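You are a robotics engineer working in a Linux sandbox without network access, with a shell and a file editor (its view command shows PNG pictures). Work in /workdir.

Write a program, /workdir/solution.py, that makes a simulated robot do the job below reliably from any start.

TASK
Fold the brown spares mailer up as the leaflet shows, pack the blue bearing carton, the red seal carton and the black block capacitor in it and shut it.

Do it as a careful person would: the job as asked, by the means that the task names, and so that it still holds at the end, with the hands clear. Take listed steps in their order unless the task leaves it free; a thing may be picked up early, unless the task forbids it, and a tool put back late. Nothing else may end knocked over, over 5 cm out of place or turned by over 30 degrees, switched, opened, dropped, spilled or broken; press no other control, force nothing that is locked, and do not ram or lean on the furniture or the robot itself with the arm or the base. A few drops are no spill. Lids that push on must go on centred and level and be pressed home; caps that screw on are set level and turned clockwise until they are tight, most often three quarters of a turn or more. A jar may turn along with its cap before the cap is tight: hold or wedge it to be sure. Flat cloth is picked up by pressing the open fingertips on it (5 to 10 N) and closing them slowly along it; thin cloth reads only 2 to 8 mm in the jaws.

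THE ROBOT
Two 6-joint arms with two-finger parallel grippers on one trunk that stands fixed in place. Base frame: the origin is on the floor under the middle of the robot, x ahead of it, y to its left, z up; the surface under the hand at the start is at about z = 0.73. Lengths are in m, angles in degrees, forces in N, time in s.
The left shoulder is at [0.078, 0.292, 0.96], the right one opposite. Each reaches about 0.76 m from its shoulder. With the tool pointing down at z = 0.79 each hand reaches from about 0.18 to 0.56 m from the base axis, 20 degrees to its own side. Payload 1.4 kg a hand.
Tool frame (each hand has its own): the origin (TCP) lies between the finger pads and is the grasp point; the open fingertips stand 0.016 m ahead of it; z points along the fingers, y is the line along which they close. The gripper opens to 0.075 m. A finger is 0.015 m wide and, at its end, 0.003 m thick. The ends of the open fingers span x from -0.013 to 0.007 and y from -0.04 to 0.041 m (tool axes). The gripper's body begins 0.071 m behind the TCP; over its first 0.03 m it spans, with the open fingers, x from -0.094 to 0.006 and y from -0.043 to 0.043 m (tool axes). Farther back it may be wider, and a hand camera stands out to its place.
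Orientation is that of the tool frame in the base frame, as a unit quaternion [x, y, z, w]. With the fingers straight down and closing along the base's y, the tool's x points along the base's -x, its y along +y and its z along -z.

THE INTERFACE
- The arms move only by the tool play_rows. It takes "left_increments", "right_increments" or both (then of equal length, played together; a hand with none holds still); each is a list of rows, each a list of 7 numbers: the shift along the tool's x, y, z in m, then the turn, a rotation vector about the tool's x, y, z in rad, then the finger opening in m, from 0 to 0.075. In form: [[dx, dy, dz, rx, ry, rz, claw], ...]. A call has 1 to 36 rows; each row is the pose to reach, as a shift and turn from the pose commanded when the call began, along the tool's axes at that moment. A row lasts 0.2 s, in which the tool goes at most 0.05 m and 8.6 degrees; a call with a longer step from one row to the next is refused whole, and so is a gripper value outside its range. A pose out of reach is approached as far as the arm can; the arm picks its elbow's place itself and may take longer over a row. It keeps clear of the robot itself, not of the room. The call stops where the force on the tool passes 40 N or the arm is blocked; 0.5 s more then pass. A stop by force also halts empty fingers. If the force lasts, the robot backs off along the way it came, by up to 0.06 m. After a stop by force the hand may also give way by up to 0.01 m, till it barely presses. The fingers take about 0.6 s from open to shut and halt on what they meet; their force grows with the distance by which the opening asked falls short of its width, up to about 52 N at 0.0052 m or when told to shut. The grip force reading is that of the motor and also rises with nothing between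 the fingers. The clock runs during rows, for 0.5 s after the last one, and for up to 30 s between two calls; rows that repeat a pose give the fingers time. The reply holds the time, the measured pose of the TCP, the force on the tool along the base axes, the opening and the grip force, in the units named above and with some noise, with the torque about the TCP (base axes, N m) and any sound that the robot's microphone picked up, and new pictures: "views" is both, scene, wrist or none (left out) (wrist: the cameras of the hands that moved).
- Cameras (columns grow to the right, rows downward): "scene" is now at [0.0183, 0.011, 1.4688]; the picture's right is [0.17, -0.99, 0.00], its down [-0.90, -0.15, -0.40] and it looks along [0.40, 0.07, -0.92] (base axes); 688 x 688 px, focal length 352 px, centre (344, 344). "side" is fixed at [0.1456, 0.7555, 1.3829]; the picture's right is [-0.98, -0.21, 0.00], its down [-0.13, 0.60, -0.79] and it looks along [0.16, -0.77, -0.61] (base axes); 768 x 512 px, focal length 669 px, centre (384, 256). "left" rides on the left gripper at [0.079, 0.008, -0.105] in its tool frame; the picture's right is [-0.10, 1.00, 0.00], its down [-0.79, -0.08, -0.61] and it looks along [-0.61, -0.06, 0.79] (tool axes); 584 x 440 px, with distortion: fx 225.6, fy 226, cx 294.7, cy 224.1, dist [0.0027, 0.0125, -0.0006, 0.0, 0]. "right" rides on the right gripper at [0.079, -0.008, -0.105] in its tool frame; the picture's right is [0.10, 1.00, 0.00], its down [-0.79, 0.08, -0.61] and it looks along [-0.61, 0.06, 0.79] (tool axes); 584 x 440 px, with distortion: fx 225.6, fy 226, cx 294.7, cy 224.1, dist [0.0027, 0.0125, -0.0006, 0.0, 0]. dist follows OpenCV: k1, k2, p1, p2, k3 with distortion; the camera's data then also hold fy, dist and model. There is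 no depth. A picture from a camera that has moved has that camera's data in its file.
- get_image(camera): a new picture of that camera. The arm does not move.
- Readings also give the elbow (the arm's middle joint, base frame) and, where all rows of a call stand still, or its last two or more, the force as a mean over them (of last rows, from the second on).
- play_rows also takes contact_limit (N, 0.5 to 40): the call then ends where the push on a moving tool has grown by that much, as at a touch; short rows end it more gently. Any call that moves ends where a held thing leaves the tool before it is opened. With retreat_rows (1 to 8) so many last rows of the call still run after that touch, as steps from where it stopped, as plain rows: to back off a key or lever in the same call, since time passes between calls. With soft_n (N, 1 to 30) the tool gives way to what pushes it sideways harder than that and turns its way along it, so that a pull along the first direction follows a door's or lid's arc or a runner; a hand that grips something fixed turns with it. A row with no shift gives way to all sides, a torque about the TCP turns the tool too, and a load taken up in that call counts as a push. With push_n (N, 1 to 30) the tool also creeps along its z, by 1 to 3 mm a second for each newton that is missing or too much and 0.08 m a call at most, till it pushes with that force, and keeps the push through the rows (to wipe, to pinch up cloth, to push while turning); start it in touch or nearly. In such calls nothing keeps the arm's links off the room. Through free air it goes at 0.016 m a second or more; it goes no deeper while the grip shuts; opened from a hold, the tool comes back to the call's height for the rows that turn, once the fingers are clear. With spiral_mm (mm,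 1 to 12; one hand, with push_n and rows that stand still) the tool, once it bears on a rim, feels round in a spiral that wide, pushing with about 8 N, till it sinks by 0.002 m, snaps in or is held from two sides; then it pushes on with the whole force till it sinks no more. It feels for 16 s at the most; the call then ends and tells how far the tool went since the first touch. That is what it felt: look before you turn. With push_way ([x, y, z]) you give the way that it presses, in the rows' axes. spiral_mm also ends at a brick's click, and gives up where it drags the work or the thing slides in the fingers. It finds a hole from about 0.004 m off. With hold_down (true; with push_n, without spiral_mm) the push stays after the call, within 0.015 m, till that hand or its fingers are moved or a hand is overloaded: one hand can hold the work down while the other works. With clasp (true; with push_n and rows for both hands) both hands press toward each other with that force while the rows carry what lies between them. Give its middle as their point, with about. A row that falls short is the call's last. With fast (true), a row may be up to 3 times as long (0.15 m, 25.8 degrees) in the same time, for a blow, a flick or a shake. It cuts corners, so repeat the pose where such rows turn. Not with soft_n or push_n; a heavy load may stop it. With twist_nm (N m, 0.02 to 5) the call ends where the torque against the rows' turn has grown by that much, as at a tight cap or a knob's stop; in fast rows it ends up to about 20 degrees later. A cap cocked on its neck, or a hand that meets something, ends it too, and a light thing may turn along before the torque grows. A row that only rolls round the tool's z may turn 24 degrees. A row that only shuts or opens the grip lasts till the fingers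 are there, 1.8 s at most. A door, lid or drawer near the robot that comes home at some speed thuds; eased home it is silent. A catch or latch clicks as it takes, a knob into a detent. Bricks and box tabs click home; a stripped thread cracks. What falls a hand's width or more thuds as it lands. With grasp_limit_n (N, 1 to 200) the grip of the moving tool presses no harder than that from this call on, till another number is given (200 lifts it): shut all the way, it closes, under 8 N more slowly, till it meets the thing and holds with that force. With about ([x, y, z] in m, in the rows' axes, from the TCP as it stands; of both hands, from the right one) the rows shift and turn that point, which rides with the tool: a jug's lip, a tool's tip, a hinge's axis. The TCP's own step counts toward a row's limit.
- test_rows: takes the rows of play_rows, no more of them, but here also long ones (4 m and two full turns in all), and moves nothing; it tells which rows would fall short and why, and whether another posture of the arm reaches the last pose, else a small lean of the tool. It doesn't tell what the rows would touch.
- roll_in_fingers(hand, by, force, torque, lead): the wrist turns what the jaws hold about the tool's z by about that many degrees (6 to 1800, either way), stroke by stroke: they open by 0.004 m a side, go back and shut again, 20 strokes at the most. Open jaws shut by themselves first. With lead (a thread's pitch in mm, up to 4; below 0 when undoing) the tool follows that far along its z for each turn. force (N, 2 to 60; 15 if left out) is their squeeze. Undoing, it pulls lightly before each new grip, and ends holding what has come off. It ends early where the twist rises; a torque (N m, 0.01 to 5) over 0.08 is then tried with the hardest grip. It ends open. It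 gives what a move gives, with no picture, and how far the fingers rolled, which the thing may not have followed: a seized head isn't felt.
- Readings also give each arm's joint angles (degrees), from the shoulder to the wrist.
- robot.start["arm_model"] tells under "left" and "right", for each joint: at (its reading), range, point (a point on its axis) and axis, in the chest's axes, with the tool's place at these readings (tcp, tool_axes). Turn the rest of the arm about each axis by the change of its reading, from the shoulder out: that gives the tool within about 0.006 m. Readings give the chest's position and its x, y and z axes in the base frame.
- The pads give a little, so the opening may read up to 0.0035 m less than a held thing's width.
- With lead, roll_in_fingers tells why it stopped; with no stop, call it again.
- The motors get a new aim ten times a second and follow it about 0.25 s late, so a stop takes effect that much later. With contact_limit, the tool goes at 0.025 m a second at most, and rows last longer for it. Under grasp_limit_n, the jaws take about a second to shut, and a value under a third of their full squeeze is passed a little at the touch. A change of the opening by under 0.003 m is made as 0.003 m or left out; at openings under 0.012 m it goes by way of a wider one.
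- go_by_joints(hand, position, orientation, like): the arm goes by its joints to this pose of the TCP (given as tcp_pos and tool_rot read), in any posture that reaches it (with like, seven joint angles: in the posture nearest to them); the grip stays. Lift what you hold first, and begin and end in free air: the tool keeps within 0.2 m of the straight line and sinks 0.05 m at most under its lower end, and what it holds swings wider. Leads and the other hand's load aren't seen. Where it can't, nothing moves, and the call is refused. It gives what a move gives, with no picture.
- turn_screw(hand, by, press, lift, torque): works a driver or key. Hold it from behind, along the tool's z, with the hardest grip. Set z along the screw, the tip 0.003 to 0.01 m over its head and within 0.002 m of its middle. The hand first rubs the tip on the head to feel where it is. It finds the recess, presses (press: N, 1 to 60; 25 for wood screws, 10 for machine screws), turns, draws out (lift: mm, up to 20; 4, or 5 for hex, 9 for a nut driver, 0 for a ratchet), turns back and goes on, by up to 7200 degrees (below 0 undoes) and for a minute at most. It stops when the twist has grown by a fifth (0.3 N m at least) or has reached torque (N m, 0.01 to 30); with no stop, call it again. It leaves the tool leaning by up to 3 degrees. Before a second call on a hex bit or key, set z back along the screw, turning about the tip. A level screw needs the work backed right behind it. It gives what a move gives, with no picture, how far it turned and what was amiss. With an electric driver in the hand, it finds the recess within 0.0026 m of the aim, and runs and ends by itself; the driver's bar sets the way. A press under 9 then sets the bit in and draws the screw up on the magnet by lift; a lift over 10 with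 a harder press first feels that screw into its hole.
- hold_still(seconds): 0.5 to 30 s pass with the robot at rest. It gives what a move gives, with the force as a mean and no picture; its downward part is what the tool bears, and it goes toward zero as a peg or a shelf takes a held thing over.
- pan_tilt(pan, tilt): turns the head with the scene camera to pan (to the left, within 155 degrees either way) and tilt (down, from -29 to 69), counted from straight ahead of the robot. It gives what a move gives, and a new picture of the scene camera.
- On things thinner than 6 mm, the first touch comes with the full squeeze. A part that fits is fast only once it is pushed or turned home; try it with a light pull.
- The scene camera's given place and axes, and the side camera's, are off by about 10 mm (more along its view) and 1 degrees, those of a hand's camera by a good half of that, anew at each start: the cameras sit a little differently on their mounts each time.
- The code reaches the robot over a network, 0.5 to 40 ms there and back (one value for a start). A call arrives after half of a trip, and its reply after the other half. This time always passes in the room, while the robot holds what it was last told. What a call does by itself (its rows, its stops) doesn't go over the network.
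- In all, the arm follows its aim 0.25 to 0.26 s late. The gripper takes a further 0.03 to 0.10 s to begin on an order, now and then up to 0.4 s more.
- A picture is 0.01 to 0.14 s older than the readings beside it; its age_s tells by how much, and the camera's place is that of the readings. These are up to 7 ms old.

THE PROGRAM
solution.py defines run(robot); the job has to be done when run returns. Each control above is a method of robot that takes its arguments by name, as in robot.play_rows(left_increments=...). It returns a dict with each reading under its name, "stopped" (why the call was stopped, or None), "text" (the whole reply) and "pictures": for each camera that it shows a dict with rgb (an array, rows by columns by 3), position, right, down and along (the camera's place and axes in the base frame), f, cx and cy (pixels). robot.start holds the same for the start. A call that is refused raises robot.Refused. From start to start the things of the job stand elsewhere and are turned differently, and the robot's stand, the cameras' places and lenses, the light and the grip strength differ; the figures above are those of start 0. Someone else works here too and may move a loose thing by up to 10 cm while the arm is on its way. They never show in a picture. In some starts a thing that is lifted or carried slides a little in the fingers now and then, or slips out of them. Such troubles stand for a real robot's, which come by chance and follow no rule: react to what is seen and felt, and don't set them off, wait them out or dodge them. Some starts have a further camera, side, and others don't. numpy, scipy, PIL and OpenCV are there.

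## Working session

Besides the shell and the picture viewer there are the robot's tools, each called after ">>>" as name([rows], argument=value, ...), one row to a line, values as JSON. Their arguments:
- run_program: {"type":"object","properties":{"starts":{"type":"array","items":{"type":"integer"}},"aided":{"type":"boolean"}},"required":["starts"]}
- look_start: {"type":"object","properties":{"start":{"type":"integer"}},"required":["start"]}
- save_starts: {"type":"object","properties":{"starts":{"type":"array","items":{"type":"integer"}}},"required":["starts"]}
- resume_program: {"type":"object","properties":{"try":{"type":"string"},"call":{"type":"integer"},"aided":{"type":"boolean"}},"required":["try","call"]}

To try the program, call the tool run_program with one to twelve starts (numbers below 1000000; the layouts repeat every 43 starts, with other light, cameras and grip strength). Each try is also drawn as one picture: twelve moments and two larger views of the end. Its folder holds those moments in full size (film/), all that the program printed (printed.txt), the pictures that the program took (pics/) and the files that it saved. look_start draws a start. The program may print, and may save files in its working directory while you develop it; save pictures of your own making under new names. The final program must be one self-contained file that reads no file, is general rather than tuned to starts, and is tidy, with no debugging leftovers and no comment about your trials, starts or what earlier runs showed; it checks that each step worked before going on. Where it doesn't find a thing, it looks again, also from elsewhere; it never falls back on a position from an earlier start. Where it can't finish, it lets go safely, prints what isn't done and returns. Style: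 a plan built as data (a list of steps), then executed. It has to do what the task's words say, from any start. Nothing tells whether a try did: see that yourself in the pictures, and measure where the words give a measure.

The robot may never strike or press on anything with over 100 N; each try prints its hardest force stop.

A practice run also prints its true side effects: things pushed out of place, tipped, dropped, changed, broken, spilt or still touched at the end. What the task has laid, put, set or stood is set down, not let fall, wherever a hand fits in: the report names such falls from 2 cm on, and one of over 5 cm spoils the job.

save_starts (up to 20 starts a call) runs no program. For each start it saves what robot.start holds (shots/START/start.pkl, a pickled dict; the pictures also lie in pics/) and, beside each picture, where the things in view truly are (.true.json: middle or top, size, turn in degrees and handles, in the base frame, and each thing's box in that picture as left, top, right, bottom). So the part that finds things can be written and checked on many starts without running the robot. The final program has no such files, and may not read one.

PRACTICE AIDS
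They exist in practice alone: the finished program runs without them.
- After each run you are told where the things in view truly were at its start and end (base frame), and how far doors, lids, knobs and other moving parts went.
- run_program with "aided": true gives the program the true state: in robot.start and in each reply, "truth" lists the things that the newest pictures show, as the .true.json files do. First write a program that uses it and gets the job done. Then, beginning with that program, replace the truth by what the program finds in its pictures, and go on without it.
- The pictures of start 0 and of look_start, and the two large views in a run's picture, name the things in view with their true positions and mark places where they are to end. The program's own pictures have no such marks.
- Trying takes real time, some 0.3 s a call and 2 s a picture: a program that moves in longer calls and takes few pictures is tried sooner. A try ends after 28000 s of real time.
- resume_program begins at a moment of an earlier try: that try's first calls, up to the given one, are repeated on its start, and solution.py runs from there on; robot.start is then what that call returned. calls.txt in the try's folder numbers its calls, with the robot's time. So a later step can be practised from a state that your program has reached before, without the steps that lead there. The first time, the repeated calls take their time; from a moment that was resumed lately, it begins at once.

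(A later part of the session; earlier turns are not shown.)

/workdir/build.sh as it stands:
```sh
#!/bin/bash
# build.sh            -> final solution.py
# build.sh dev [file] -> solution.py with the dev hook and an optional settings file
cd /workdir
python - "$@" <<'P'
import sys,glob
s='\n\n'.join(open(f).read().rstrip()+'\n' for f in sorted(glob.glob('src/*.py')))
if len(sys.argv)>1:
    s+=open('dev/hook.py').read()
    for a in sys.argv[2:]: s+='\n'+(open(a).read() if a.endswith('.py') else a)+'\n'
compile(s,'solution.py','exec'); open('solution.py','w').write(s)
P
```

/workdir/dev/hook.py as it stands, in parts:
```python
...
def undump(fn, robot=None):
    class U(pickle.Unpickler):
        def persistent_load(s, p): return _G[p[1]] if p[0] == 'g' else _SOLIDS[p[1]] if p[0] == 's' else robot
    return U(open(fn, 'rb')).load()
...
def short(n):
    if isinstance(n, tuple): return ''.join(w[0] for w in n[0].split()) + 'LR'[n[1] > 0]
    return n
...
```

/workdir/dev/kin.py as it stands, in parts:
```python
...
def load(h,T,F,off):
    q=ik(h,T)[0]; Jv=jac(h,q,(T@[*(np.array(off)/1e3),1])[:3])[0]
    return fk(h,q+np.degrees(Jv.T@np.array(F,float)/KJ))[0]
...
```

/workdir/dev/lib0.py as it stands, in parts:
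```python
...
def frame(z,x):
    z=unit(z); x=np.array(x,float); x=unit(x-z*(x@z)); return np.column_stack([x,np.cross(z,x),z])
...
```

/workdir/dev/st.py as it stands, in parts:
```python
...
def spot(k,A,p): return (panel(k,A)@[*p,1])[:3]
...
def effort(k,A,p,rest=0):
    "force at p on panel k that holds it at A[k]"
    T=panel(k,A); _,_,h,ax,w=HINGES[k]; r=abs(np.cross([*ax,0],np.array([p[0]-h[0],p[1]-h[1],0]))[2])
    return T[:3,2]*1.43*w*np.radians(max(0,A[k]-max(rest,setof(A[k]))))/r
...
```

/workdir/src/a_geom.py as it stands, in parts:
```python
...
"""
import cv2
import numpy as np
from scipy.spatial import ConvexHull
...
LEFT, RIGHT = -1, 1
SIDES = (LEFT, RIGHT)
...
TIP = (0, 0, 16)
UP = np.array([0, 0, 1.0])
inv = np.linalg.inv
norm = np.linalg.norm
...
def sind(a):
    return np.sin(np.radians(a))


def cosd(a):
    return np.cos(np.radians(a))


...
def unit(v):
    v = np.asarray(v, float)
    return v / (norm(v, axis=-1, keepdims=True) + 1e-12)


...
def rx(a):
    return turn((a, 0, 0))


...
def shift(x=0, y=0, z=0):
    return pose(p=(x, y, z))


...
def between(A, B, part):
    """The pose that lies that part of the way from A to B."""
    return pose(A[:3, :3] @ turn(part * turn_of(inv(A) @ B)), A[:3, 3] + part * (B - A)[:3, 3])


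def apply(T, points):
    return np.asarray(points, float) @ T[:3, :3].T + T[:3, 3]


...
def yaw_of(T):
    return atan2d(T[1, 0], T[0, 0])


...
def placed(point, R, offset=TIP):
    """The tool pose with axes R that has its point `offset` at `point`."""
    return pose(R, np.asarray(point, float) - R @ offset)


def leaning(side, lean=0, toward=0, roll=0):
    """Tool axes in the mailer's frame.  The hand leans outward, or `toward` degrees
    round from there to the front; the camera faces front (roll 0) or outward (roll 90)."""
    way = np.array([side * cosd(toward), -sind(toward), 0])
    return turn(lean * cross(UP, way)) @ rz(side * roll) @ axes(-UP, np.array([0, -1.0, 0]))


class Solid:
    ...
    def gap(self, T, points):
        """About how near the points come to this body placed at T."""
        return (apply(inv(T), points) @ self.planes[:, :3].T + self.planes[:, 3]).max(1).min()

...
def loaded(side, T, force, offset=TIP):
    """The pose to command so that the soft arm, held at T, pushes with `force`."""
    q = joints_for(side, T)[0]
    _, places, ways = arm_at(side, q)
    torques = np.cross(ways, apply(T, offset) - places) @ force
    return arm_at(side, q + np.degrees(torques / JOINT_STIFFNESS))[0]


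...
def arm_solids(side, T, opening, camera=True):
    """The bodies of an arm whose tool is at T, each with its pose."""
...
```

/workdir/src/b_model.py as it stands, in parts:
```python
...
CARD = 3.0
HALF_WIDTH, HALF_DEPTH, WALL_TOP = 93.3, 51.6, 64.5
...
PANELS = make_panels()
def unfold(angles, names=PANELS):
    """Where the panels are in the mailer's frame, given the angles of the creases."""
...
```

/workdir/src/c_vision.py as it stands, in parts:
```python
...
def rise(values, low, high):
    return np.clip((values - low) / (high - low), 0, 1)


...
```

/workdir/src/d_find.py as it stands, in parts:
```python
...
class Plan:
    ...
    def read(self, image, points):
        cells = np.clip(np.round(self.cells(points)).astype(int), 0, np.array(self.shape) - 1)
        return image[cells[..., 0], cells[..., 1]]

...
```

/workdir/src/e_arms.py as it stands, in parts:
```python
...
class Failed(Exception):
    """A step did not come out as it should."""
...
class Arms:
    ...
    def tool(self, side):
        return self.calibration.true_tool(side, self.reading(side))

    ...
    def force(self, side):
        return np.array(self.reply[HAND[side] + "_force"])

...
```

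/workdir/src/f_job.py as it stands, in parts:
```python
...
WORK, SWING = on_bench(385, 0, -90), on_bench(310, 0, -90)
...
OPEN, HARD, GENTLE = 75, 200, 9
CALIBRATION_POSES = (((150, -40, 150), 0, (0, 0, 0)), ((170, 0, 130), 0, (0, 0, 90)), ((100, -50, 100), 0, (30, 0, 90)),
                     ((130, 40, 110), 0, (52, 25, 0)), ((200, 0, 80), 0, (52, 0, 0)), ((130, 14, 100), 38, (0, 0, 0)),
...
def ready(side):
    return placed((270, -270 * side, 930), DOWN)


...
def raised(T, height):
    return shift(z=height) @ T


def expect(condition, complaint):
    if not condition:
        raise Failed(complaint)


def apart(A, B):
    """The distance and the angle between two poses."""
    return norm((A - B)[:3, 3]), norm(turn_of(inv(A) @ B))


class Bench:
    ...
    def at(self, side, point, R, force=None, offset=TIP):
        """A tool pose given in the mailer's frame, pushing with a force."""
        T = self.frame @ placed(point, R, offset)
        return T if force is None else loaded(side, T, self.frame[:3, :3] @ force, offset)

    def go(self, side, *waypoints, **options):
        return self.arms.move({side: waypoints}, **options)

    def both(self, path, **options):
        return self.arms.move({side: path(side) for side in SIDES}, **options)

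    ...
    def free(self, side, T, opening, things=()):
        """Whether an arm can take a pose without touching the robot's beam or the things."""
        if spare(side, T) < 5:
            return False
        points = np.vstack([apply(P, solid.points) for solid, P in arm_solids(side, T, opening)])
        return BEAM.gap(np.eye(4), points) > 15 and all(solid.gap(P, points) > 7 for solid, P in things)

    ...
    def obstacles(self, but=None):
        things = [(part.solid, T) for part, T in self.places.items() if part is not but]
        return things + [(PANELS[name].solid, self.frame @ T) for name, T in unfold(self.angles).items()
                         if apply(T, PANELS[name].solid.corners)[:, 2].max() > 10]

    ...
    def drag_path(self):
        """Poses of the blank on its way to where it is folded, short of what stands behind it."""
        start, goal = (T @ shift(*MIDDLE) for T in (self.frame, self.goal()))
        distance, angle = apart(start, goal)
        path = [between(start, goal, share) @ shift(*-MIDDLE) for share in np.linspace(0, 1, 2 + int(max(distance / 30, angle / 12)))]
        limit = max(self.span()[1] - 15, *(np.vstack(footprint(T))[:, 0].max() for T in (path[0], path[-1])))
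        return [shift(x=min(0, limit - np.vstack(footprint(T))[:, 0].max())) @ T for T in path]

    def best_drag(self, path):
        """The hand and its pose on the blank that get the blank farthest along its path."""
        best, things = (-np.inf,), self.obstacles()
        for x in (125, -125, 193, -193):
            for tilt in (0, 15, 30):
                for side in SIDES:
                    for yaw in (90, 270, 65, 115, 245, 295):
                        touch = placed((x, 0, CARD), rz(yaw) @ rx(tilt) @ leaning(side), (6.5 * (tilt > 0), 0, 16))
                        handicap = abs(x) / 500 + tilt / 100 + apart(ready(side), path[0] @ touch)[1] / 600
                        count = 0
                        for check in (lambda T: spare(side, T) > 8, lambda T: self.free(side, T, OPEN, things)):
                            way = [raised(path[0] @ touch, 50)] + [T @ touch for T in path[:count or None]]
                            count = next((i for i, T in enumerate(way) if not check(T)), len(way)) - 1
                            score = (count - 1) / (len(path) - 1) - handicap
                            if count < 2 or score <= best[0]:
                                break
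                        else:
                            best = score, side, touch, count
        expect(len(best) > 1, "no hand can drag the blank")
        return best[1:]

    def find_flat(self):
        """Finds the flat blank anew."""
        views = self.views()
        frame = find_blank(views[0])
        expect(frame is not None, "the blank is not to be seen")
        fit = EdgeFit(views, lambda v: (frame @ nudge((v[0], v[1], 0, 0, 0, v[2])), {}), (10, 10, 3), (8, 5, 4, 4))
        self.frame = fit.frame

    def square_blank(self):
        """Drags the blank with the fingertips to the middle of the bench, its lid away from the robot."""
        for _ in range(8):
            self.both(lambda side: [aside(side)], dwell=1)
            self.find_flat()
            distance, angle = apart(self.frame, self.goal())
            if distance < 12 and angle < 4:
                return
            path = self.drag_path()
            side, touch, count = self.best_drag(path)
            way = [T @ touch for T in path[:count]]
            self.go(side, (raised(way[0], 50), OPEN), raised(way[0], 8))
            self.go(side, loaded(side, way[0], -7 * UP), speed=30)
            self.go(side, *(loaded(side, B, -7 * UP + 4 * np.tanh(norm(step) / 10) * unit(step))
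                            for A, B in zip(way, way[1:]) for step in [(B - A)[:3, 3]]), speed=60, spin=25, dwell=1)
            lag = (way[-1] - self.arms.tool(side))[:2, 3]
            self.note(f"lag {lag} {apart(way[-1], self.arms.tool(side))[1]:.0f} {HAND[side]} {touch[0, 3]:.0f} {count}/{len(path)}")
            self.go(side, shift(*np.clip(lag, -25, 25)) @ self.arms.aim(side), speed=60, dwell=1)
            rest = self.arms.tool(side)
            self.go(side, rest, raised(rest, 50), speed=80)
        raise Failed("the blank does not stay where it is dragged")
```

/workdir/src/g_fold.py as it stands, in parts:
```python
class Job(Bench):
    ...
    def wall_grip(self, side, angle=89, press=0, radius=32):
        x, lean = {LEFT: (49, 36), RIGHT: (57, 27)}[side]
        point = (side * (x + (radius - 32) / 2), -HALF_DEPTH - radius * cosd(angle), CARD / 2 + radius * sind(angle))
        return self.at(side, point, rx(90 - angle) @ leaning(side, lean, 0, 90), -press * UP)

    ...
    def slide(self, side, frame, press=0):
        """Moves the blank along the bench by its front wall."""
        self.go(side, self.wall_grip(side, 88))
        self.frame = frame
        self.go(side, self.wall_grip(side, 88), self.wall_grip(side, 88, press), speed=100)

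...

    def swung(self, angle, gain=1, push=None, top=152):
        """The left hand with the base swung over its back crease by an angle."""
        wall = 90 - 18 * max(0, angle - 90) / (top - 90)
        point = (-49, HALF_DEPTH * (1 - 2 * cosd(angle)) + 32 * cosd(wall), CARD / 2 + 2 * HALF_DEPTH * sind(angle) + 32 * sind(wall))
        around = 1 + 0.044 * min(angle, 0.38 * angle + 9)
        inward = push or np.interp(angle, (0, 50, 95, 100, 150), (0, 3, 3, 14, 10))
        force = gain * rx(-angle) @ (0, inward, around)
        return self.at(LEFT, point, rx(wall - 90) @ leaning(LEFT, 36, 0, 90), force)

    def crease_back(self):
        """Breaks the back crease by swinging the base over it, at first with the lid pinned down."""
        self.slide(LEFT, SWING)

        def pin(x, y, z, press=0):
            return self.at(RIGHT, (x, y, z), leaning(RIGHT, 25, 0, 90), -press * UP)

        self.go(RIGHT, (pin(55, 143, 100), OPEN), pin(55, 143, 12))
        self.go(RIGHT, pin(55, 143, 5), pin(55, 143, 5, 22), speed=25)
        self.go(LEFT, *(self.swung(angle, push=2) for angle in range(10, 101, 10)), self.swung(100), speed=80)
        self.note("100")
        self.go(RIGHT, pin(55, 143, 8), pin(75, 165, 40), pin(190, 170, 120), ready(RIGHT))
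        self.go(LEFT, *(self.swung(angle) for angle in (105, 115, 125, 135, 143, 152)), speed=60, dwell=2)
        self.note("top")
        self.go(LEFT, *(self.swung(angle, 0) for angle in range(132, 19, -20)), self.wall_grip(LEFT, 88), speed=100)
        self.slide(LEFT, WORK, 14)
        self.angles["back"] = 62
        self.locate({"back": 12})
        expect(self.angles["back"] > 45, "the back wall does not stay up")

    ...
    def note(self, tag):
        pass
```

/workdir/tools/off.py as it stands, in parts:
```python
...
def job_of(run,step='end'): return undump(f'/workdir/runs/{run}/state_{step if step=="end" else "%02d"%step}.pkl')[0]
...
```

```bash
cd /workdir; python - <<'P'
s=open('src/f_job.py').read()
a=s.index('    def best_drag'); b=s.index('    def find_flat')
s=s[:a]+'''    def drag_ways(self, side, path):
        """For each place where a hand may press on the blank, its poses for as far as it can follow the path."""
        things = self.obstacles()
        for point in TOUCHES:
            way = (placed(p, WORK[:3, :3] @ rx(np.interp(p[0], (350, 620), (0, 35))) @ leaning(side, 20))
                   for p in (apply(T, (*point, CARD)) for T in path))
            yield list(takewhile(lambda T: self.free(side, T, 0, things), way))

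    def best_drag(self, path):
        """The ways of both hands that get the blank farthest along its path."""
        def abreast(poses):
            return poses[0][1, 3] - poses[1][1, 3] > 130

        pairs = (list(takewhile(abreast, zip(*ways))) for ways in product(*(self.drag_ways(side, path) for side in SIDES)))
        best = max(pairs, key=lambda pair: len(pair) and len(pair) - abs(apart(*pair[0])[0] - 270) / 150)
        expect(len(best) > 1, "the hands cannot drag the blank")
        return dict(zip(SIDES, zip(*best)))

'''+s[b:]
a=s.index('            path = self.drag_path()\n            side, touch'); b=s.index('        raise Failed("the blank does not stay')
s=s[:a]+'''            ways = self.best_drag(self.drag_path())
            self.both(lambda side: [(raised(ways[side][0], 60), 0), raised(ways[side][0], 8)])
            self.both(lambda side: [loaded(side, ways[side][0], -7 * UP)], speed=30)
            self.both(lambda side: [loaded(side, B, -7 * UP + 3.5 * np.tanh(norm(step) / 10) * unit(step))
                                    for A, B in zip(ways[side], ways[side][1:]) for step in [(B - A)[:3, 3]]], speed=80, dwell=1)
            self.both(lambda side: [self.arms.tool(side), raised(self.arms.tool(side), 60)], speed=80)
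'''+s[b:]
s=s.replace('''CALIBRATION_POSES =''','''TOUCHES = [(side * x, y) for side in SIDES for x, y in ((193, 0), (125, 0), (55, 0), (60, -83), (60, 83), (55, 170), (45, 240))]
CALIBRATION_POSES =''')
open('src/f_job.py','w').write(s)
s=open('src/a_geom.py').read()
s=s.replace('import cv2\n','from itertools import product, takewhile\n\nimport cv2\n',1)
open('src/a_geom.py','w').write(s)
P
python - <<'P'
exec(open('/workdir/tools/off.py').read())
for run in ('063_start29','063_start31'):
    j=job_of(run,6); t=time.time()
    for k in range(3):
        path=j.drag_path(); w=j.best_drag(path); n=len(w[LEFT])
        print(run,n,len(path),[apply(inv(j.frame),apply(w[g][0],TIP))[:2] for g in SIDES],time.time()-t)
        j.frame=path[n-1]
        if n==len(path): break
P
./build.sh dev "CHEAT=True"
```

```text
063_start29 4 4 [array([-193.,    0.]), array([60., 83.])] 0.11409187316894531
063_start31 8 15 [array([60., 83.]), array([-60., -83.])] 0.25205183029174805
063_start31 8 8 [array([-60.,  83.]), array([193.,   0.])] 0.37108397483825684
```

>>> run_program(starts=[29,31], aided=true)

```text
start 29: the program ran to its end; ended at 175 s after 113 calls; force stops 0; side effects: pk mailer front is still touched; picture: runs/064_start29/film.png
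truly, at the start (base frame, m): brown spares mailer middle [0.42, -0.002, 0.731], turned -89.0 degrees; blue bearing carton middle [0.528, 0.243, 0.738], turned 72.0 degrees; brown spares mailer inside top [0.424, -0.002, 0.733], turned -89.0 degrees; red seal carton middle [0.53, 0.33, 0.74], turned -118.0 degrees; black block capacitor middle [0.648, -0.285, 0.739], turned 131.0 degrees; brown spares mailer right front ear middle [0.341, -0.116, 0.731], turned to -0.0 degrees (shut 90.0, open 0.0); brown spares mailer right wall top middle [0.424, -0.161, 0.731], turned to -0.0 degrees (shut 90.0, open 0.0); brown spares mailer right outer wall middle [0.423, -0.127, 0.731], turned to -0.0 degrees (shut 90.0, open 0.0); brown spares mailer right inner wall middle [0.425, -0.195, 0.731], turned to -0.0 degrees (shut 90.0, open 0.0); brown spares mailer right back ear middle [0.504, -0.112, 0.731], turned to 0.0 degrees (shut 90.0, open 0.0); brown spares mailer front wall middle [0.337, -0.004, 0.731], turned to 0.0 degrees (shut 90.0, open 0.0); brown spares mailer back wall middle [0.503, 0.001, 0.731], turned to -0.0 degrees (shut 90.0, open 0.0); brown spares mailer right lid wing middle [0.587, -0.102, 0.731], turned to 0.0 degrees (shut 90.0, open 0.0); large former block middle [0.42, 0.49, 0.736], turned -8.0 degrees; brown spares mailer left front ear middle [0.335, 0.109, 0.731], turned to -0.0 degrees (shut 90.0, open 0.0); brown spares mailer lid middle [0.584, 0.003, 0.731], turned to -0.0 degrees (shut 90.0, open 0.0)
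truly, at the end (base frame, m): brown spares mailer middle [0.385, 0.001, 0.731], turned -90.0 degrees; blue bearing carton middle [0.528, 0.243, 0.738], turned 72.0 degrees; brown spares mailer inside top [0.389, 0.001, 0.733], turned -90.0 degrees; red seal carton middle [0.53, 0.33, 0.74], turned -118.0 degrees; black block capacitor middle [0.59, -0.284, 0.739], turned -179.0 degrees; brown spares mailer left front ear middle [0.331, 0.113, 0.762], turned to 0.0 degrees (shut 90.0, open 0.0); brown spares mailer front wall middle [0.332, 0.001, 0.763], turned to 87.0 degrees (shut 90.0, open 0.0); brown spares mailer left outer wall middle [0.384, 0.126, 0.732], turned to 0.3 degrees (shut 90.0, open 0.0); brown spares mailer left wall top middle [0.384, 0.161, 0.732], turned to -0.0 degrees (shut 90.0, open 0.0); brown spares mailer left back ear middle [0.458, 0.114, 0.752], turned to 0.5 degrees (shut 90.0, open 0.0); brown spares mailer back wall middle [0.46, 0.002, 0.753], turned to 41.8 degrees (shut 90.0, open 0.0); brown spares mailer left inner wall middle [0.384, 0.195, 0.732], turned to 0.1 degrees (shut 90.0, open 0.0); brown spares mailer right front ear middle [0.333, -0.112, 0.762], turned to 0.1 degrees (shut 90.0, open 0.0); brown spares mailer left lid wing middle [0.519, 0.107, 0.807], turned to 0.5 degrees (shut 90.0, open 0.0); brown spares mailer right outer wall middle [0.386, -0.124, 0.732], turned to 0.6 degrees (shut 90.0, open 0.0); brown spares mailer lid middle [0.52, 0.002, 0.807], turned to 0.5 degrees (shut 90.0, open 0.0)
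truly, parts that move: brown spares mailer right front ear turns from 90 (shut) to 0 (open) degrees: -0 at the start, -0 to 0.1 on the way, 0.1 at the end; brown spares mailer right wall top turns from 90 (shut) to 0 (open) degrees: -0 at the start, -0 to -0 on the way, -0 at the end; brown spares mailer right outer wall turns from 90 (shut) to 0 (open) degrees: -0 at the start, -1.3 to 0.9 on the way, 0.6 at the end; brown spares mailer right inner wall turns from 90 (shut) to 0 (open) degrees: -0 at the start, -0 to -0 on the way, -0 at the end; brown spares mailer right back ear turns from 90 (shut) to 0 (open) degrees: 0 at the start, 0 to 0.2 on the way, 0.2 at the end; brown spares mailer front wall turns from 90 (shut) to 0 (open) degrees: 0 at the start, 0 to 91.7 on the way, 87 at the end; brown spares mailer back wall turns from 90 (shut) to 0 (open) degrees: -0 at the start, -0 to 87.1 on the way, 41.8 at the end; brown spares mailer right lid wing turns from 90 (shut) to 0 (open) degrees: 0 at the start, 0 to 0.5 on the way, 0.5 at the end
5 [36] move the black block capac: 
   flat 420,-9,-89/420,-2,-89
   flat 380,-3,-88/380,3,-87
   flat 375,-2,-88/375,4,-87
6 [45] square the blank: 
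   [69] gripped:  l74.9[-1,-1,19] r68.6[0,-1,18]
   [75] 9: front13  l74.9[0,-1,18] r68.3[1,-2,19]
   [77] gripped:  l66.0[-2,-1,17] r68.3[0,-1,20]
   [83] 28: front46  l57.1[0,-2,15] r74.9[2,-2,24]
   [85] third:  l57.1[-1,-1,15] r40.9[-1,2,10]
7 [65] raise the front wall: 
8 [89] hold the front wall: 
   [101] 100: front9 back87 t87 l2.3[-1,-3,13] r74.9[0,1,18]
   [104] top: front51 back82 t82 l2.6[-4,-5,22]
FAILED at 9 raise the back wall [110]: Failed('the back wall does not stay up')
   385,-6,-90/385,1,-90 back42/42

start 31: the program ran to its end; ended at 72 s after 54 calls; force stops 0; side effects: none; picture: runs/064_start31/film.png
truly, at the start (base frame, m): brown spares mailer middle [0.39, 0.012, 0.731], turned 73.0 degrees; blue bearing carton middle [0.295, 0.384, 0.738], turned 135.0 degrees; brown spares mailer inside top [0.386, 0.014, 0.733], turned 73.0 degrees; red seal carton middle [0.305, 0.294, 0.74], turned -173.0 degrees; black block capacitor middle [0.391, -0.312, 0.739], turned 51.0 degrees; brown spares mailer left back ear middle [0.279, -0.071, 0.731], turned to 0.0 degrees (shut 90.0, open 0.0); brown spares mailer left outer wall middle [0.353, -0.107, 0.731], turned to -0.0 degrees (shut 90.0, open 0.0); brown spares mailer left wall top middle [0.343, -0.14, 0.731], turned to -0.0 degrees (shut 90.0, open 0.0); brown spares mailer left inner wall middle [0.333, -0.173, 0.731], turned to -0.0 degrees (shut 90.0, open 0.0); brown spares mailer left lid wing middle [0.202, -0.04, 0.731], turned to 0.0 degrees (shut 90.0, open 0.0); brown spares mailer left front ear middle [0.435, -0.119, 0.731], turned to -0.0 degrees (shut 90.0, open 0.0); brown spares mailer back wall middle [0.31, 0.037, 0.731], turned to -0.0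 degrees (shut 90.0, open 0.0); brown spares mailer lid middle [0.233, 0.061, 0.731], turned to -0.0 degrees (shut 90.0, open 0.0); brown spares mailer front wall middle [0.469, -0.012, 0.731], turned to 0.0 degrees (shut 90.0, open 0.0); brown spares mailer right lid wing middle [0.264, 0.161, 0.731], turned to 0.0 degrees (shut 90.0, open 0.0); brown spares mailer right back ear middle [0.345, 0.144, 0.731], turned to 0.0 degrees (shut 90.0, open 0.0)
truly, at the end (base frame, m): brown spares mailer middle [0.39, 0.012, 0.731], turned 73.0 degrees; blue bearing carton middle [0.295, 0.384, 0.738], turned 135.0 degrees; brown spares mailer inside top [0.386, 0.014, 0.733], turned 73.0 degrees; red seal carton middle [0.462, 0.366, 0.74], turned -81.0 degrees; black block capacitor middle [0.405, -0.335, 0.739], turned 52.0 degrees; brown spares mailer left inner wall middle [0.333, -0.173, 0.731], turned to -0.0 degrees (shut 90.0, open 0.0); brown spares mailer left front ear middle [0.435, -0.119, 0.731], turned to -0.0 degrees (shut 90.0, open 0.0); brown spares mailer left wall top middle [0.343, -0.14, 0.731], turned to -0.0 degrees (shut 90.0, open 0.0); brown spares mailer left outer wall middle [0.353, -0.107, 0.731], turned to -0.0 degrees (shut 90.0, open 0.0); brown spares mailer right lid wing middle [0.264, 0.161, 0.731], turned to 0.0 degrees (shut 90.0, open 0.0); brown spares mailer right back ear middle [0.345, 0.144, 0.731], turned to 0.0 degrees (shut 90.0, open 0.0); brown spares mailer right inner wall middle [0.447, 0.198, 0.731], turned to -0.0 degrees (shut 90.0, open 0.0); brown spares mailer right wall top middle [0.437, 0.165, 0.731], turned to -0.0 degrees (shut 90.0, open 0.0); brown spares mailer lid middle [0.233, 0.061, 0.731], turned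 to -0.0 degrees (shut 90.0, open 0.0); brown spares mailer left back ear middle [0.279, -0.071, 0.731], turned to 0.0 degrees (shut 90.0, open 0.0); brown spares mailer tuck flap middle [0.158, 0.084, 0.731], turned to -0.0 degrees (shut 90.0, open 0.0)
truly, parts that move: brown spares mailer left back ear turns from 90 (shut) to 0 (open) degrees: 0 at the start, 0 to 0 on the way, 0 at the end; brown spares mailer left outer wall turns from 90 (shut) to 0 (open) degrees: -0 at the start, -0 to -0 on the way, -0 at the end; brown spares mailer left wall top turns from 90 (shut) to 0 (open) degrees: -0 at the start, -0 to -0 on the way, -0 at the end; brown spares mailer left inner wall turns from 90 (shut) to 0 (open) degrees: -0 at the start, -0 to -0 on the way, -0 at the end; brown spares mailer left lid wing turns from 90 (shut) to 0 (open) degrees: 0 at the start, 0 to 0 on the way, 0 at the end; brown spares mailer left front ear turns from 90 (shut) to 0 (open) degrees: -0 at the start, -0 to -0 on the way, -0 at the end; brown spares mailer back wall turns from 90 (shut) to 0 (open) degrees: -0 at the start, -0 to -0 on the way, -0 at the end; brown spares mailer lid turns from 90 (shut) to 0 (open) degrees: -0 at the start, -0 to -0 on the way, -0 at the end
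4 [36] move the red seal carton a: 
   [51] STOP stopped in row 8 (right hand): the held thing left the tool; the commanded pose is now the measured 
FAILED at 5 move the black block capacitor aside [51]: Failed('stopped in row 8 (right hand): the held thing left the tool; the commanded pose is now the measured one')
   398,13,73/390,12,73
```

```bash
cd /workdir; ls runs/064_start29/pics | grep scene.png | tail -6 | tr '\n' ' '; ls runs/064_start29/film; grep -n "def swing\|def back_\|def crease" dev/st.py; python - <<'P'
import pickle,numpy as np
np.set_printoptions(precision=1,suppress=True,linewidth=200)
L=pickle.load(open('/workdir/runs/064_start29/log.pkl','rb'))
for n,name,kw,r in L:
    if name=='play_rows' and 94<n<110: print(n,len(kw.get('left_increments',[])),np.array(r['left_tcp_pos'])*1e3,r['left_force'],r['left_torque'],np.array(r['right_tcp_pos'])*1e3)
P
```

```text
098_scene.png 100_scene.png 119_scene.png 122_scene.png 126_scene.png 129_scene.png 00_0s.png
01_4s.png
02_30s.png
03_38s.png
04_61s.png
05_75s.png
06_88s.png
07_102s.png
08_118s.png
09_132s.png
10_168s.png
11_175s.png
68:    def swing_pose(s,g,th,psi,F=(0,0,0),B=None,r=32,x=49,lean=36):
85:    def back_ear(s,g,top=150,ori=(52,25,0),ori2=(45,45,0)):
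139:    def back_ear(s,g,ori=(52,25,0),ori2=(45,45,0),low=33):
95 1 [317.5  65.8 772.1] [-0.1, 3.1, 16.7] [-0.31, -0.11, -0.07] [ 273.6 -263.2  944.2]
96 1 [318.4  61.8 774.2] [0.3, -1.2, 1.1] [0.08, -0.08, -0.02] [ 273.6 -263.2  944.2]
97 5 [261.5  64.8 773.9] [0.3, 0.1, -0.1] [0.05, -0.14, -0.01] [ 273.6 -263.2  944.2]
98 0 [261.1  64.9 773.6] [1.8, -0.1, 0.5] [0.05, -0.14, -0.07] [456.3 -52.6 760.8]
99 0 [261.   65.4 773.5] [0.7, -0.7, 1.3] [0.09, -0.15, -0.07] [452.2 -56.2 749.1]
100 22 [369.6  69.9 875.2] [-3.0, 1.0, 13.1] [-0.02, 0.16, -0.13] [451.9 -55.6 748.8]
102 0 [368.4  70.  875.1] [-3.1, 1.0, 15.3] [0.02, 0.19, -0.19] [ 273.1 -262.7  945. ]
103 13 [388.6  69.5 864.4] [-5.1, 3.9, 22.1] [-0.79, 0.62, -0.34] [ 273.1 -262.7  944.9]
105 17 [259.3  63.9 774.9] [0.1, 0.7, 2.6] [0.09, -0.18, 0.01] [ 273.  -262.7  944.9]
106 1 [259.4  64.3 774.6] [0.1, -1.6, 0.8] [0.06, -0.14, -0.02] [ 273.  -262.7  944.9]
107 6 [330.2  66.9 772.2] [-0.3, -2.6, 7.5] [-0.27, -0.16, -0.04] [ 273.  -262.7  944.9]
```

```bash
cd /workdir; sed -n 68,84p dev/st.py; grep -n "swing_pose" dev/*.py runs/0[2-5]*/solution.py 2>/dev/null | cut -c1-260 | tail -12; python - <<'P'
import cv2,numpy as np
a=[cv2.imread(f'/workdir/runs/064_start29/pics/{n}_scene.png')[180:520,170:520] for n in (119,122)]
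cv2.imwrite('/tmp/a.png',cv2.resize(np.hstack(a),None,fx=1.4,fy=1.4))
P
```

```text
    def swing_pose(s,g,th,psi,F=(0,0,0),B=None,r=32,x=49,lean=36):
        p=np.array((g*x,51.6-103.2*cosd(th)+r*cosd(psi),1.5+103.2*sind(th)+r*sind(psi))); B=s.B if B is None else B
        return load(HAND_OF[g],at(B,p,rx(psi-90)@Rh(g,lean,0,90),TIPM),B[:3,:3]@F,TIPM)
    def back(s,g,top=140,psi=70):
        h=HAND_OF[g]; o=HAND_OF[-g]; R=rx(-10)@Rh(-g,25,0,90); B=s.B; pin=lambda z,F=None:s.T(o,(-g*55,103,z),R,F,(0,-39*g*-1,16))
        R=Rh(-g,25,0,90); pin=lambda z,F=None:s.T(o,(-g*55,143,z),R,F)
        s.go(o,[(pin(100),.075),pin(10)]); s.go(o,pin(1,(0,0,-22)),v=.02); s.look('pin')
        def Q(th,k=1,c=None):
            M=.0045*(.38*th+9) if th>15 else .0045*th; t=(M+.1)/.103; c=c or np.interp(th,(0,50,95,100,150),(0,3,3,14,10))
            return s.swing_pose(g,th,90+(psi-90)*max(0,th-90)/(top-90),k*np.array([0,t*sind(th)+c*cosd(th),t*cosd(th)-c*sind(th)]),B)
        s.go(h,[Q(q,c=2) for q in range(10,101,10)],v=.08); s.look('swing 100'); s.go(h,Q(100)); s.look('press')
        s.go(o,[at(B,(-g*75,165,40),R,TIPM),at(B,(-g*190,170,120),R,TIPM),s.park(o)]); s.look('unpinned')
        for e in (115,135,top): s.go(h,[Q(e-10),Q(e)],v=.06); s.look(f'swing {e}')
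        s.go(h,[Q(q,0) for q in range(top-20,19,-20)]+[s.swing_pose(g,0,92,(0,0,0),B)],v=.1); s.look('back down'); s.Bs=B
    def carry(s,g,x,y=0,yaw=-90,F=0):
        h=HAND_OF[g]; B=pose(rz(yaw),(x,y,.73)); s.B=s.__dict__.pop('Bs',s.B); T=inv(s.B)@s.hold_pose(g,88,0)
        s.go(h,[s.B@T,B@T]); s.B=B; s.go(h,s.hold_pose(g,88,F)); s.look('carried')
runs/056_start29/solution.py:196:    def swing_pose(s,g,th,psi,F=(0,0,0),B=None,r=32,x=49,lean=36):
runs/056_start29/solution.py:205:            return s.swing_pose(g,th,90+(psi-90)*max(0,th-90)/(top-90),k*np.array([0,t*sind(th)+c*cosd(th),t*cosd(th)-c*sind(th)]),B)
runs/056_start29/solution.py:209:        s.go(h,[Q(q,0) for q in range(top-20,19,-20)]+[s.swing_pose(g,0,92,(0,0,0),B)],v=.1); s.look('back down'); s.Bs=B
runs/057_start29/solution.py:196:    def swing_pose(s,g,th,psi,F=(0,0,0),B=None,r=32,x=49,lean=36):
runs/057_start29/solution.py:205:            return s.swing_pose(g,th,90+(psi-90)*max(0,th-90)/(top-90),k*np.array([0,t*sind(th)+c*cosd(th),t*cosd(th)-c*sind(th)]),B)
runs/057_start29/solution.py:209:        s.go(h,[Q(q,0) for q in range(top-20,19,-20)]+[s.swing_pose(g,0,92,(0,0,0),B)],v=.1); s.look('back down'); s.Bs=B
runs/058_start29/solution.py:196:    def swing_pose(s,g,th,psi,F=(0,0,0),B=None,r=32,x=49,lean=36):
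runs/058_start29/solution.py:205:            return s.swing_pose(g,th,90+(psi-90)*max(0,th-90)/(top-90),k*np.array([0,t*sind(th)+c*cosd(th),t*cosd(th)-c*sind(th)]),B)
runs/058_start29/solution.py:209:        s.go(h,[Q(q,0) for q in range(top-20,19,-20)]+[s.swing_pose(g,0,92,(0,0,0),B)],v=.1); s.look('back down'); s.Bs=B
runs/059_start29/solution.py:196:    def swing_pose(s,g,th,psi,F=(0,0,0),B=None,r=32,x=49,lean=36):
runs/059_start29/solution.py:205:            return s.swing_pose(g,th,90+(psi-90)*max(0,th-90)/(top-90),k*np.array([0,t*sind(th)+c*cosd(th),t*cosd(th)-c*sind(th)]),B)
runs/059_start29/solution.py:209:        s.go(h,[Q(q,0) for q in range(top-20,19,-20)]+[s.swing_pose(g,0,92,(0,0,0),B)],v=.1); s.look('back down'); s.Bs=B
```

View /tmp/a.png

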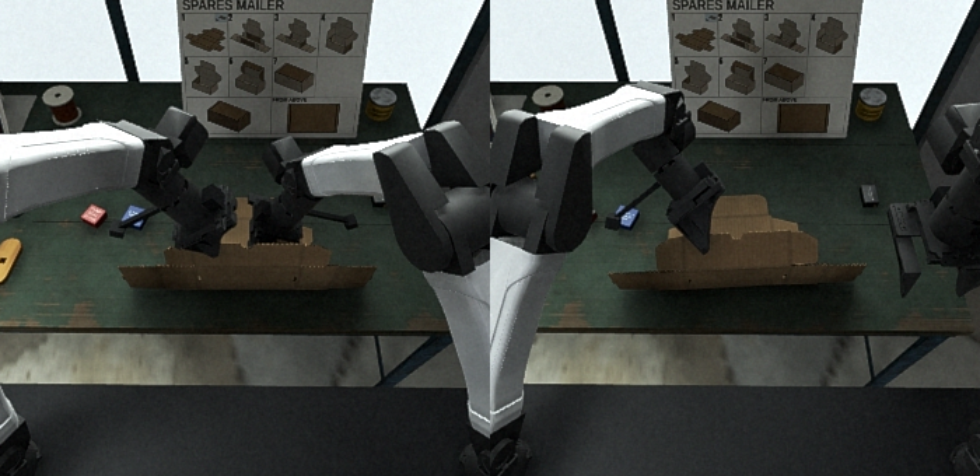

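```bash
cd /workdir; python - <<'P'
s=open('src/g_fold.py').read()
a=s.index('    def swung'); b=s.index('        self.slide(LEFT, WORK, 14)')
s=s[:a]+'''    def swung(self, angle, gain=1, top=152):
        """The left hand with the base swung over its back crease by an angle."""
        wall = 90 - 18 * max(0, angle - 90) / (top - 90)
        point = (-49, HALF_DEPTH * (1 - 2 * cosd(angle)) + 32 * cosd(wall), CARD / 2 + 2 * HALF_DEPTH * sind(angle) + 32 * sind(wall))
        around = 1 + 0.044 * min(angle, 0.38 * angle + 9)
        inward = np.interp(angle, (0, 100, 115, 150), (0, 0, 9, 10))
        return self.at(LEFT, point, rx(wall - 90) @ leaning(LEFT, 36, 0, 90), gain * rx(-angle) @ (0, inward, around))

    def crease_back(self):
        """Breaks the back crease by swinging the base over it, at first with the lid pinned down."""
        self.slide(LEFT, SWING)

        def pin(x, y, z, press=0):
            return self.at(RIGHT, (x, y, z), rx(-15) @ leaning(RIGHT, 25, 0, 90), -press * UP)

        self.go(RIGHT, (pin(55, 145, 100), 0), pin(55, 145, 12))
        self.go(RIGHT, pin(55, 145, 5), pin(55, 145, 5, 16), speed=25)
        self.go(LEFT, *(self.swung(angle) for angle in range(10, 91, 10)), speed=80, dwell=1)
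        lead = shift(x=np.clip((self.swung(90, 0) - self.arms.tool(LEFT))[0, 3], 0, 25))
        self.note(f"90 {lead[0, 3]:.0f}")
        self.go(LEFT, *(lead @ self.swung(angle) for angle in (90, 100, 108, 115)), speed=60)
        self.note("115")
        self.go(RIGHT, pin(55, 145, 8), pin(75, 175, 40), pin(200, 180, 120), ready(RIGHT))
        self.go(LEFT, *(between(lead, np.eye(4), rise(angle, 115, 150)) @ self.swung(angle) for angle in (125, 135, 143, 152)), speed=60, dwell=2)
        self.note("top")
        self.go(LEFT, *(self.swung(angle, 0) for angle in range(132, 19, -20)), self.wall_grip(LEFT, 88), speed=100)
'''+s[b:]
open('src/g_fold.py','w').write(s)
P
./build.sh dev "CHEAT=True" "RESUME=('064_start29',9)"; python - <<'P'
exec(open('/workdir/tools/off.py').read())
print(undump('/workdir/runs/064_start29/state_09.pkl')[1])
P
```

```text
95
```

>>> resume_program(try="064_start29", call=95, aided=true)

```text
start 29: the program ran to its end; ended at 302 s after 126 calls; force stops 0; side effects: none; picture: runs/065_start29/film.png
truly, at the start (base frame, m): brown spares mailer middle [0.42, -0.002, 0.731], turned -89.0 degrees; blue bearing carton middle [0.528, 0.243, 0.738], turned 72.0 degrees; brown spares mailer inside top [0.424, -0.002, 0.733], turned -89.0 degrees; red seal carton middle [0.53, 0.33, 0.74], turned -118.0 degrees; black block capacitor middle [0.648, -0.285, 0.739], turned 131.0 degrees; brown spares mailer right front ear middle [0.341, -0.116, 0.731], turned to -0.0 degrees (shut 90.0, open 0.0); brown spares mailer right wall top middle [0.424, -0.161, 0.731], turned to -0.0 degrees (shut 90.0, open 0.0); brown spares mailer right outer wall middle [0.423, -0.127, 0.731], turned to -0.0 degrees (shut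 90.0, open 0.0); brown spares mailer right inner wall middle [0.425, -0.195, 0.731], turned to -0.0 degrees (shut 90.0, open 0.0); brown spares mailer right back ear middle [0.504, -0.112, 0.731], turned to 0.0 degrees (shut 90.0, open 0.0); brown spares mailer front wall middle [0.337, -0.004, 0.731], turned to 0.0 degrees (shut 90.0, open 0.0); brown spares mailer back wall middle [0.503, 0.001, 0.731], turned to -0.0 degrees (shut 90.0, open 0.0); brown spares mailer right lid wing middle [0.587, -0.102, 0.731], turned to 0.0 degrees (shut 90.0, open 0.0); large former block middle [0.42, 0.49, 0.736], turned -8.0 degrees; brown spares mailer left front ear middle [0.335, 0.109, 0.731], turned to -0.0 degrees (shut 90.0, open 0.0); brown spares mailer lid middle [0.584, 0.003, 0.731], turned to -0.0 degrees (shut 90.0, open 0.0)
truly, at the end (base frame, m): brown spares mailer middle [0.401, 0.02, 0.732], turned -86.0 degrees; blue bearing carton middle [0.571, 0.275, 0.738], turned 69.0 degrees; brown spares mailer inside top [0.405, 0.02, 0.733], turned -86.0 degrees; red seal carton middle [0.53, 0.33, 0.74], turned -118.0 degrees; black block capacitor middle [0.59, -0.284, 0.739], turned -179.0 degrees; brown spares mailer left lid wing middle [0.468, 0.127, 0.842], turned to 24.7 degrees (shut 90.0, open 0.0); brown spares mailer left inner wall middle [0.388, 0.213, 0.733], turned to 1.2 degrees (shut 90.0, open 0.0); brown spares mailer left back ear middle [0.435, 0.117, 0.767], turned to 77.8 degrees (shut 90.0, open 0.0); brown spares mailer left wall top middle [0.39, 0.179, 0.732], turned to 1.1 degrees (shut 90.0, open 0.0); brown spares mailer left outer wall middle [0.393, 0.144, 0.732], turned to 0.3 degrees (shut 90.0, open 0.0); brown spares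 mailer lid middle [0.485, 0.025, 0.84], turned to 4.0 degrees (shut 90.0, open 0.0); brown spares mailer left front ear middle [0.342, 0.107, 0.769], turned to 87.6 degrees (shut 90.0, open 0.0); brown spares mailer back wall middle [0.462, 0.024, 0.762], turned to 71.6 degrees (shut 90.0, open 0.0); brown spares mailer tuck flap middle [0.503, 0.027, 0.915], turned to 1.3 degrees (shut 90.0, open 0.0); brown spares mailer right inner wall middle [0.413, -0.154, 0.764], turned to 1.0 degrees (shut 90.0, open 0.0); brown spares mailer right front ear middle [0.349, -0.091, 0.764], turned to 42.3 degrees (shut 90.0, open 0.0)
truly, parts that move: brown spares mailer right front ear turns from 90 (shut) to 0 (open) degrees: -0 at the start, -0 to 171.8 on the way, 42.3 at the end; brown spares mailer right wall top turns from 90 (shut) to 0 (open) degrees: -0 at the start, -0 to 109.6 on the way, 60.4 at the end; brown spares mailer right outer wall turns from 90 (shut) to 0 (open) degrees: -0 at the start, -0.1 to 5.3 on the way, -0 at the end; brown spares mailer right inner wall turns from 90 (shut) to 0 (open) degrees: -0 at the start, -7.3 to 12.7 on the way, 1 at the end; brown spares mailer right back ear turns from 90 (shut) to 0 (open) degrees: 0 at the start, 0 to 81.3 on the way, 40 at the end; brown spares mailer front wall turns from 90 (shut) to 0 (open) degrees: 0 at the start, -29 to 91.7 on the way, 50.2 at the end; brown spares mailer back wall turns from 90 (shut) to 0 (open) degrees: -0 at the start, -0 to 138.9 on the way, 71.6 at the end; brown spares mailer right lid wing turns from 90 (shut) to 0 (open) degrees: 0 at the start, -1.2 to 0.4 on the way, -1.1 at the end
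   [101] 90 25: back39 lid18 t56 l2.3[0,-8,5] r0.0[0,0,14]
   [103] 115: front-20 back117 lid2 t119 l2.3[-1,-2,3] r0.0[-1,0,12]
   [106] top: front-29 back139 lid6 oL-5 t140 l2.3[-4,5,23]
9 [95] raise the back wall: 385,-7,-91/384,0,-90 back66/63 lid0/7
   [115] over: back59 beR81  l2.3[-3,-1,15]
10 [112] fold the right back ear: 393,5,-86/392,12,-85 back78/72 beR39
   [122] over: feR172 beR40  l2.3[-5,0,17]
11 [119] fold the right front ear: 390,4,-86/391,12,-86 back77/72 feR85/87
12 [126] change hands: 
   [135] over: back38 beL155 wL34  l0.0[-2,0,2] r2.3[2,0,11]
13 [132] fold the left back ear: 395,-0,-90/395,5,-88 back61/54 beL79
   [142] over: feL172 beL78  r2.3[3,0,13]
14 [139] fold the left front ear: 393,-1,-89/394,5,-88 back59/54 feL86/88 wL0/34
   [150] erect: back82 beL93 wL25  l2.0[-1,-8,16] r2.3[2,0,11]
   [155] light: back72 beL89  l2.3[-2,-4,4] r2.3[1,1,7]
   [159] hard: back88 wL15  l2.3[-1,-2,12] r2.3[1,1,10]
15 [146] join the left ears: 395,-4,-88/395,5,-88 front90/89 back92/88 lid0/6 wL0/15
   [168] under: oL5 t11 l2.3[1,0,1]
   [171] raised: oL1 oR5 tR62 iR9  l2.3[-1,-1,10]
   [173] over: wL24 oR-0 tR87  l2.3[-3,1,7] r74.9[3,0,3]
   [175] pinched: feR18 tR109 iR-7  l2.3[-6,1,9] r2.3[7,1,6]
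   [179] pressed: tR102 iR0  l2.3[-5,1,7] r2.0[0,1,14]
   frame off [8.8 0. ] -> truth
16 [165] roll the right side wall: 401,5,-87/401,20,-86 front89/48 back88/72 feR90/42 beR90/40 oR90/-0 tR90/102 iR90/1
   [188] under: beL78 tR88  r2.0[0,1,2]
   [191] raised: tR99  r2.0[0,2,7]
   [193] over:  r2.0[1,1,7]
   [195] pinched:  r2.0[1,1,7]
   [199] pressed:  l0.0[0,0,12] r2.0[1,1,8]
   frame off [12.   0.3] -> truth
17 [185] roll the left side wall: 390,15,-88/401,20,-86 front89/50 back88/72 beL90/78 wL0/25 oL90/0 tL87/1 iL87/1 feR90/42 beR90/40
18 [205] let the box go: 
FAILED at 19 pack the blue bearing carton [218]: Failed('the hand missed the blue bearing carton')
   403,14,-87/401,20,-86 back88/72 lid-21/4 beL90/78 wL0/25 oL90/0 feR90/42
```

```bash
cd /workdir; cat >> tools/off.py <<'P'
def gaps(job,side,T,opening,angles,skip=(),lim=6):
    """near panels: signed gap of panel points to the arm's solids"""
    out={}
    for n,P in unfold(angles).items():
        if n in skip: continue
        p=PANELS[n]; xs=np.mgrid[p.outline[:,0].min():p.outline[:,0].max()+1:3,p.outline[:,1].min():p.outline[:,1].max()+1:3].reshape(2,-1).T
        xs=np.c_[xs,np.zeros(len(xs))]; xs=xs[(xs@p.solid.planes[:,:3].T+p.solid.planes[:,3]).max(1)<=0.01]; xs=np.vstack([xs,p.rim[:,0]])
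        pts=apply(job.frame@P,xs); g=[s.gap(Q,pts)-1.5 for s,Q in arm_solids(side,T,opening)]
        if min(g)<lim: out[short(n)]=(round(min(g)),int(np.argmin(g)))
    return out
def logof(run): return pickle.load(open(f'/workdir/runs/{run}/log.pkl','rb'))
P
python - <<'P'
exec(open('/workdir/tools/off.py').read())
j=job_of('065_start29',10); print(j.angles['back'],j.frame[:3,3],yaw_of(j.frame))
side=RIGHT; name,point,wall=("back ear",side),(side*124,90),63
for lid in (7,):
  for angle in (10,30,50,70,95,115,135,155,175):
    angles={name:angle,"back":np.interp(angle,(0,20,60,90,140,175),(wall,wall+4,wall+8,wall+4,46,33)),'lid':lid,'front':89}
    late=rise(angle,30,120); p=spot(name,angles,(*point,-6)); F=effort(name,angles,point)
    T=j.at(side,p,leaning(side,52-7*late,25+20*late)); T2=j.at(side,p,leaning(side,52-7*late,25+20*late),F)
    print(angle,p,F,apply(inv(j.frame),apply(T2,TIP))-p,gaps(j,side,T,0,angles))
for n,nm,kw,r in logof('065_start29'):
    if nm=='play_rows' and 112<n<117: j.arms.reply=r; print(n,[apply(inv(j.frame),apply(j.arms.tool(g),TIP)) for g in SIDES],[j.frame[:3,:3].T@j.arms.force(g) for g in SIDES])
P
sed -n 139,147p dev/st.py
```

```text
63.2 [384.6  -6.8 730. ] -90.68044633909753
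10 [124.5  67.8  36.3] [-0.1 -0.4  0.2] [-0.6 -1.2  0.2] {'beR': (-4, 0)}
30 [122.4  55.   41.5] [-0.4 -0.7  0.3] [-1.5 -2.5  0.7] {'beR': (-3, 3)}
50 [116.5  43.9  45.2] [-1.  -0.8  0.3] [-2.4 -3.   1. ] {'beR': (-2, 3)}
70 [107.3  36.9  47.9] [-1.5 -0.5  0.2] [-3.2 -2.5  1.7] {'beR': (0, 3)}
95 [93.  36.7 50.9] [-2.1  0.2 -0.1] [-4.  -0.4  2.8] {'beR': (1, 3)}
115 [81.1 45.  51.9] [-2.2  0.9 -0.6] [-4.   1.5  3.3] {'beR': (2, 3)}
135 [70.2 56.2 49. ] [-2.   1.5 -1.3] [-2.4  2.7  2.6] {'beR': (2, 3)}
155 [61.7 68.  41.5] [-1.3  1.9 -2.2] [0.4 2.8 0.5] {'beR': (3, 0)}
175 [56.7 78.9 29.9] [-0.3  1.9 -3. ] [ 4.1  2.  -2.6] {'back': (4, 0), 'feR': (0, 9), 'beR': (2, 0)}
113 [array([-55. , -53.5,  31.4]), array([124.6,  87. ,  34. ])] [array([ 1.5, -0.6,  6.6]), array([0.2, 0. , 0.2])]
114 [array([-60.3, -50.5,  31.4]), array([68.8, 84.4, 26.4])] [array([-2.7, -1. , 15.3]), array([ 2.1, -1.2,  0.1])]
116 [array([-60.2, -51.6,  31.3]), array([189.4, -20.4,  90. ])] [array([-4.1, -0.4, 18.3]), array([-0.3, -0.1, -0.7])]
    def back_ear(s,g,ori=(52,25,0),ori2=(45,45,0),low=33):
        h=HAND_OF[g]; k='eb'+K[g]; p=(g*124,90); A=dict(s.A); R=Rh(g,*ori); A[k]=0
        e=spot(k,A,(g*124,95,-18)); e[2]=max(e[2],12)
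        s.go(h,[(s.T(h,e+[g*70,0,50],R),0),s.T(h,e,R)]); s.look('behind')
        def Q(q,d=6,gain=1):
            W={**A,k:q,'b':np.interp(q,(0,20,60,90,140,175),(A['b'],A['b']+4,A['b']+8,A['b']+4,46,low))}; u=np.clip((q-30)/90,0,1)
            return s.T(h,spot(k,W,(*p,-d)),Rh(g,*(np.array(ori)*(1-u)+u*np.array(ori2))),gain*effort(k,W,p))
        for a,e in((10,70),(95,175)): s.go(h,[Q(q) for q in range(a,e+1,20)],v=.08); s.look('ear')
        s.go(h,[Q(140,14,0),Q(100,18,0),Q(75,18,0),s.T(h,(g*190,-20,90),Rh(g,*ori2))]); s.look('ear rest')
```

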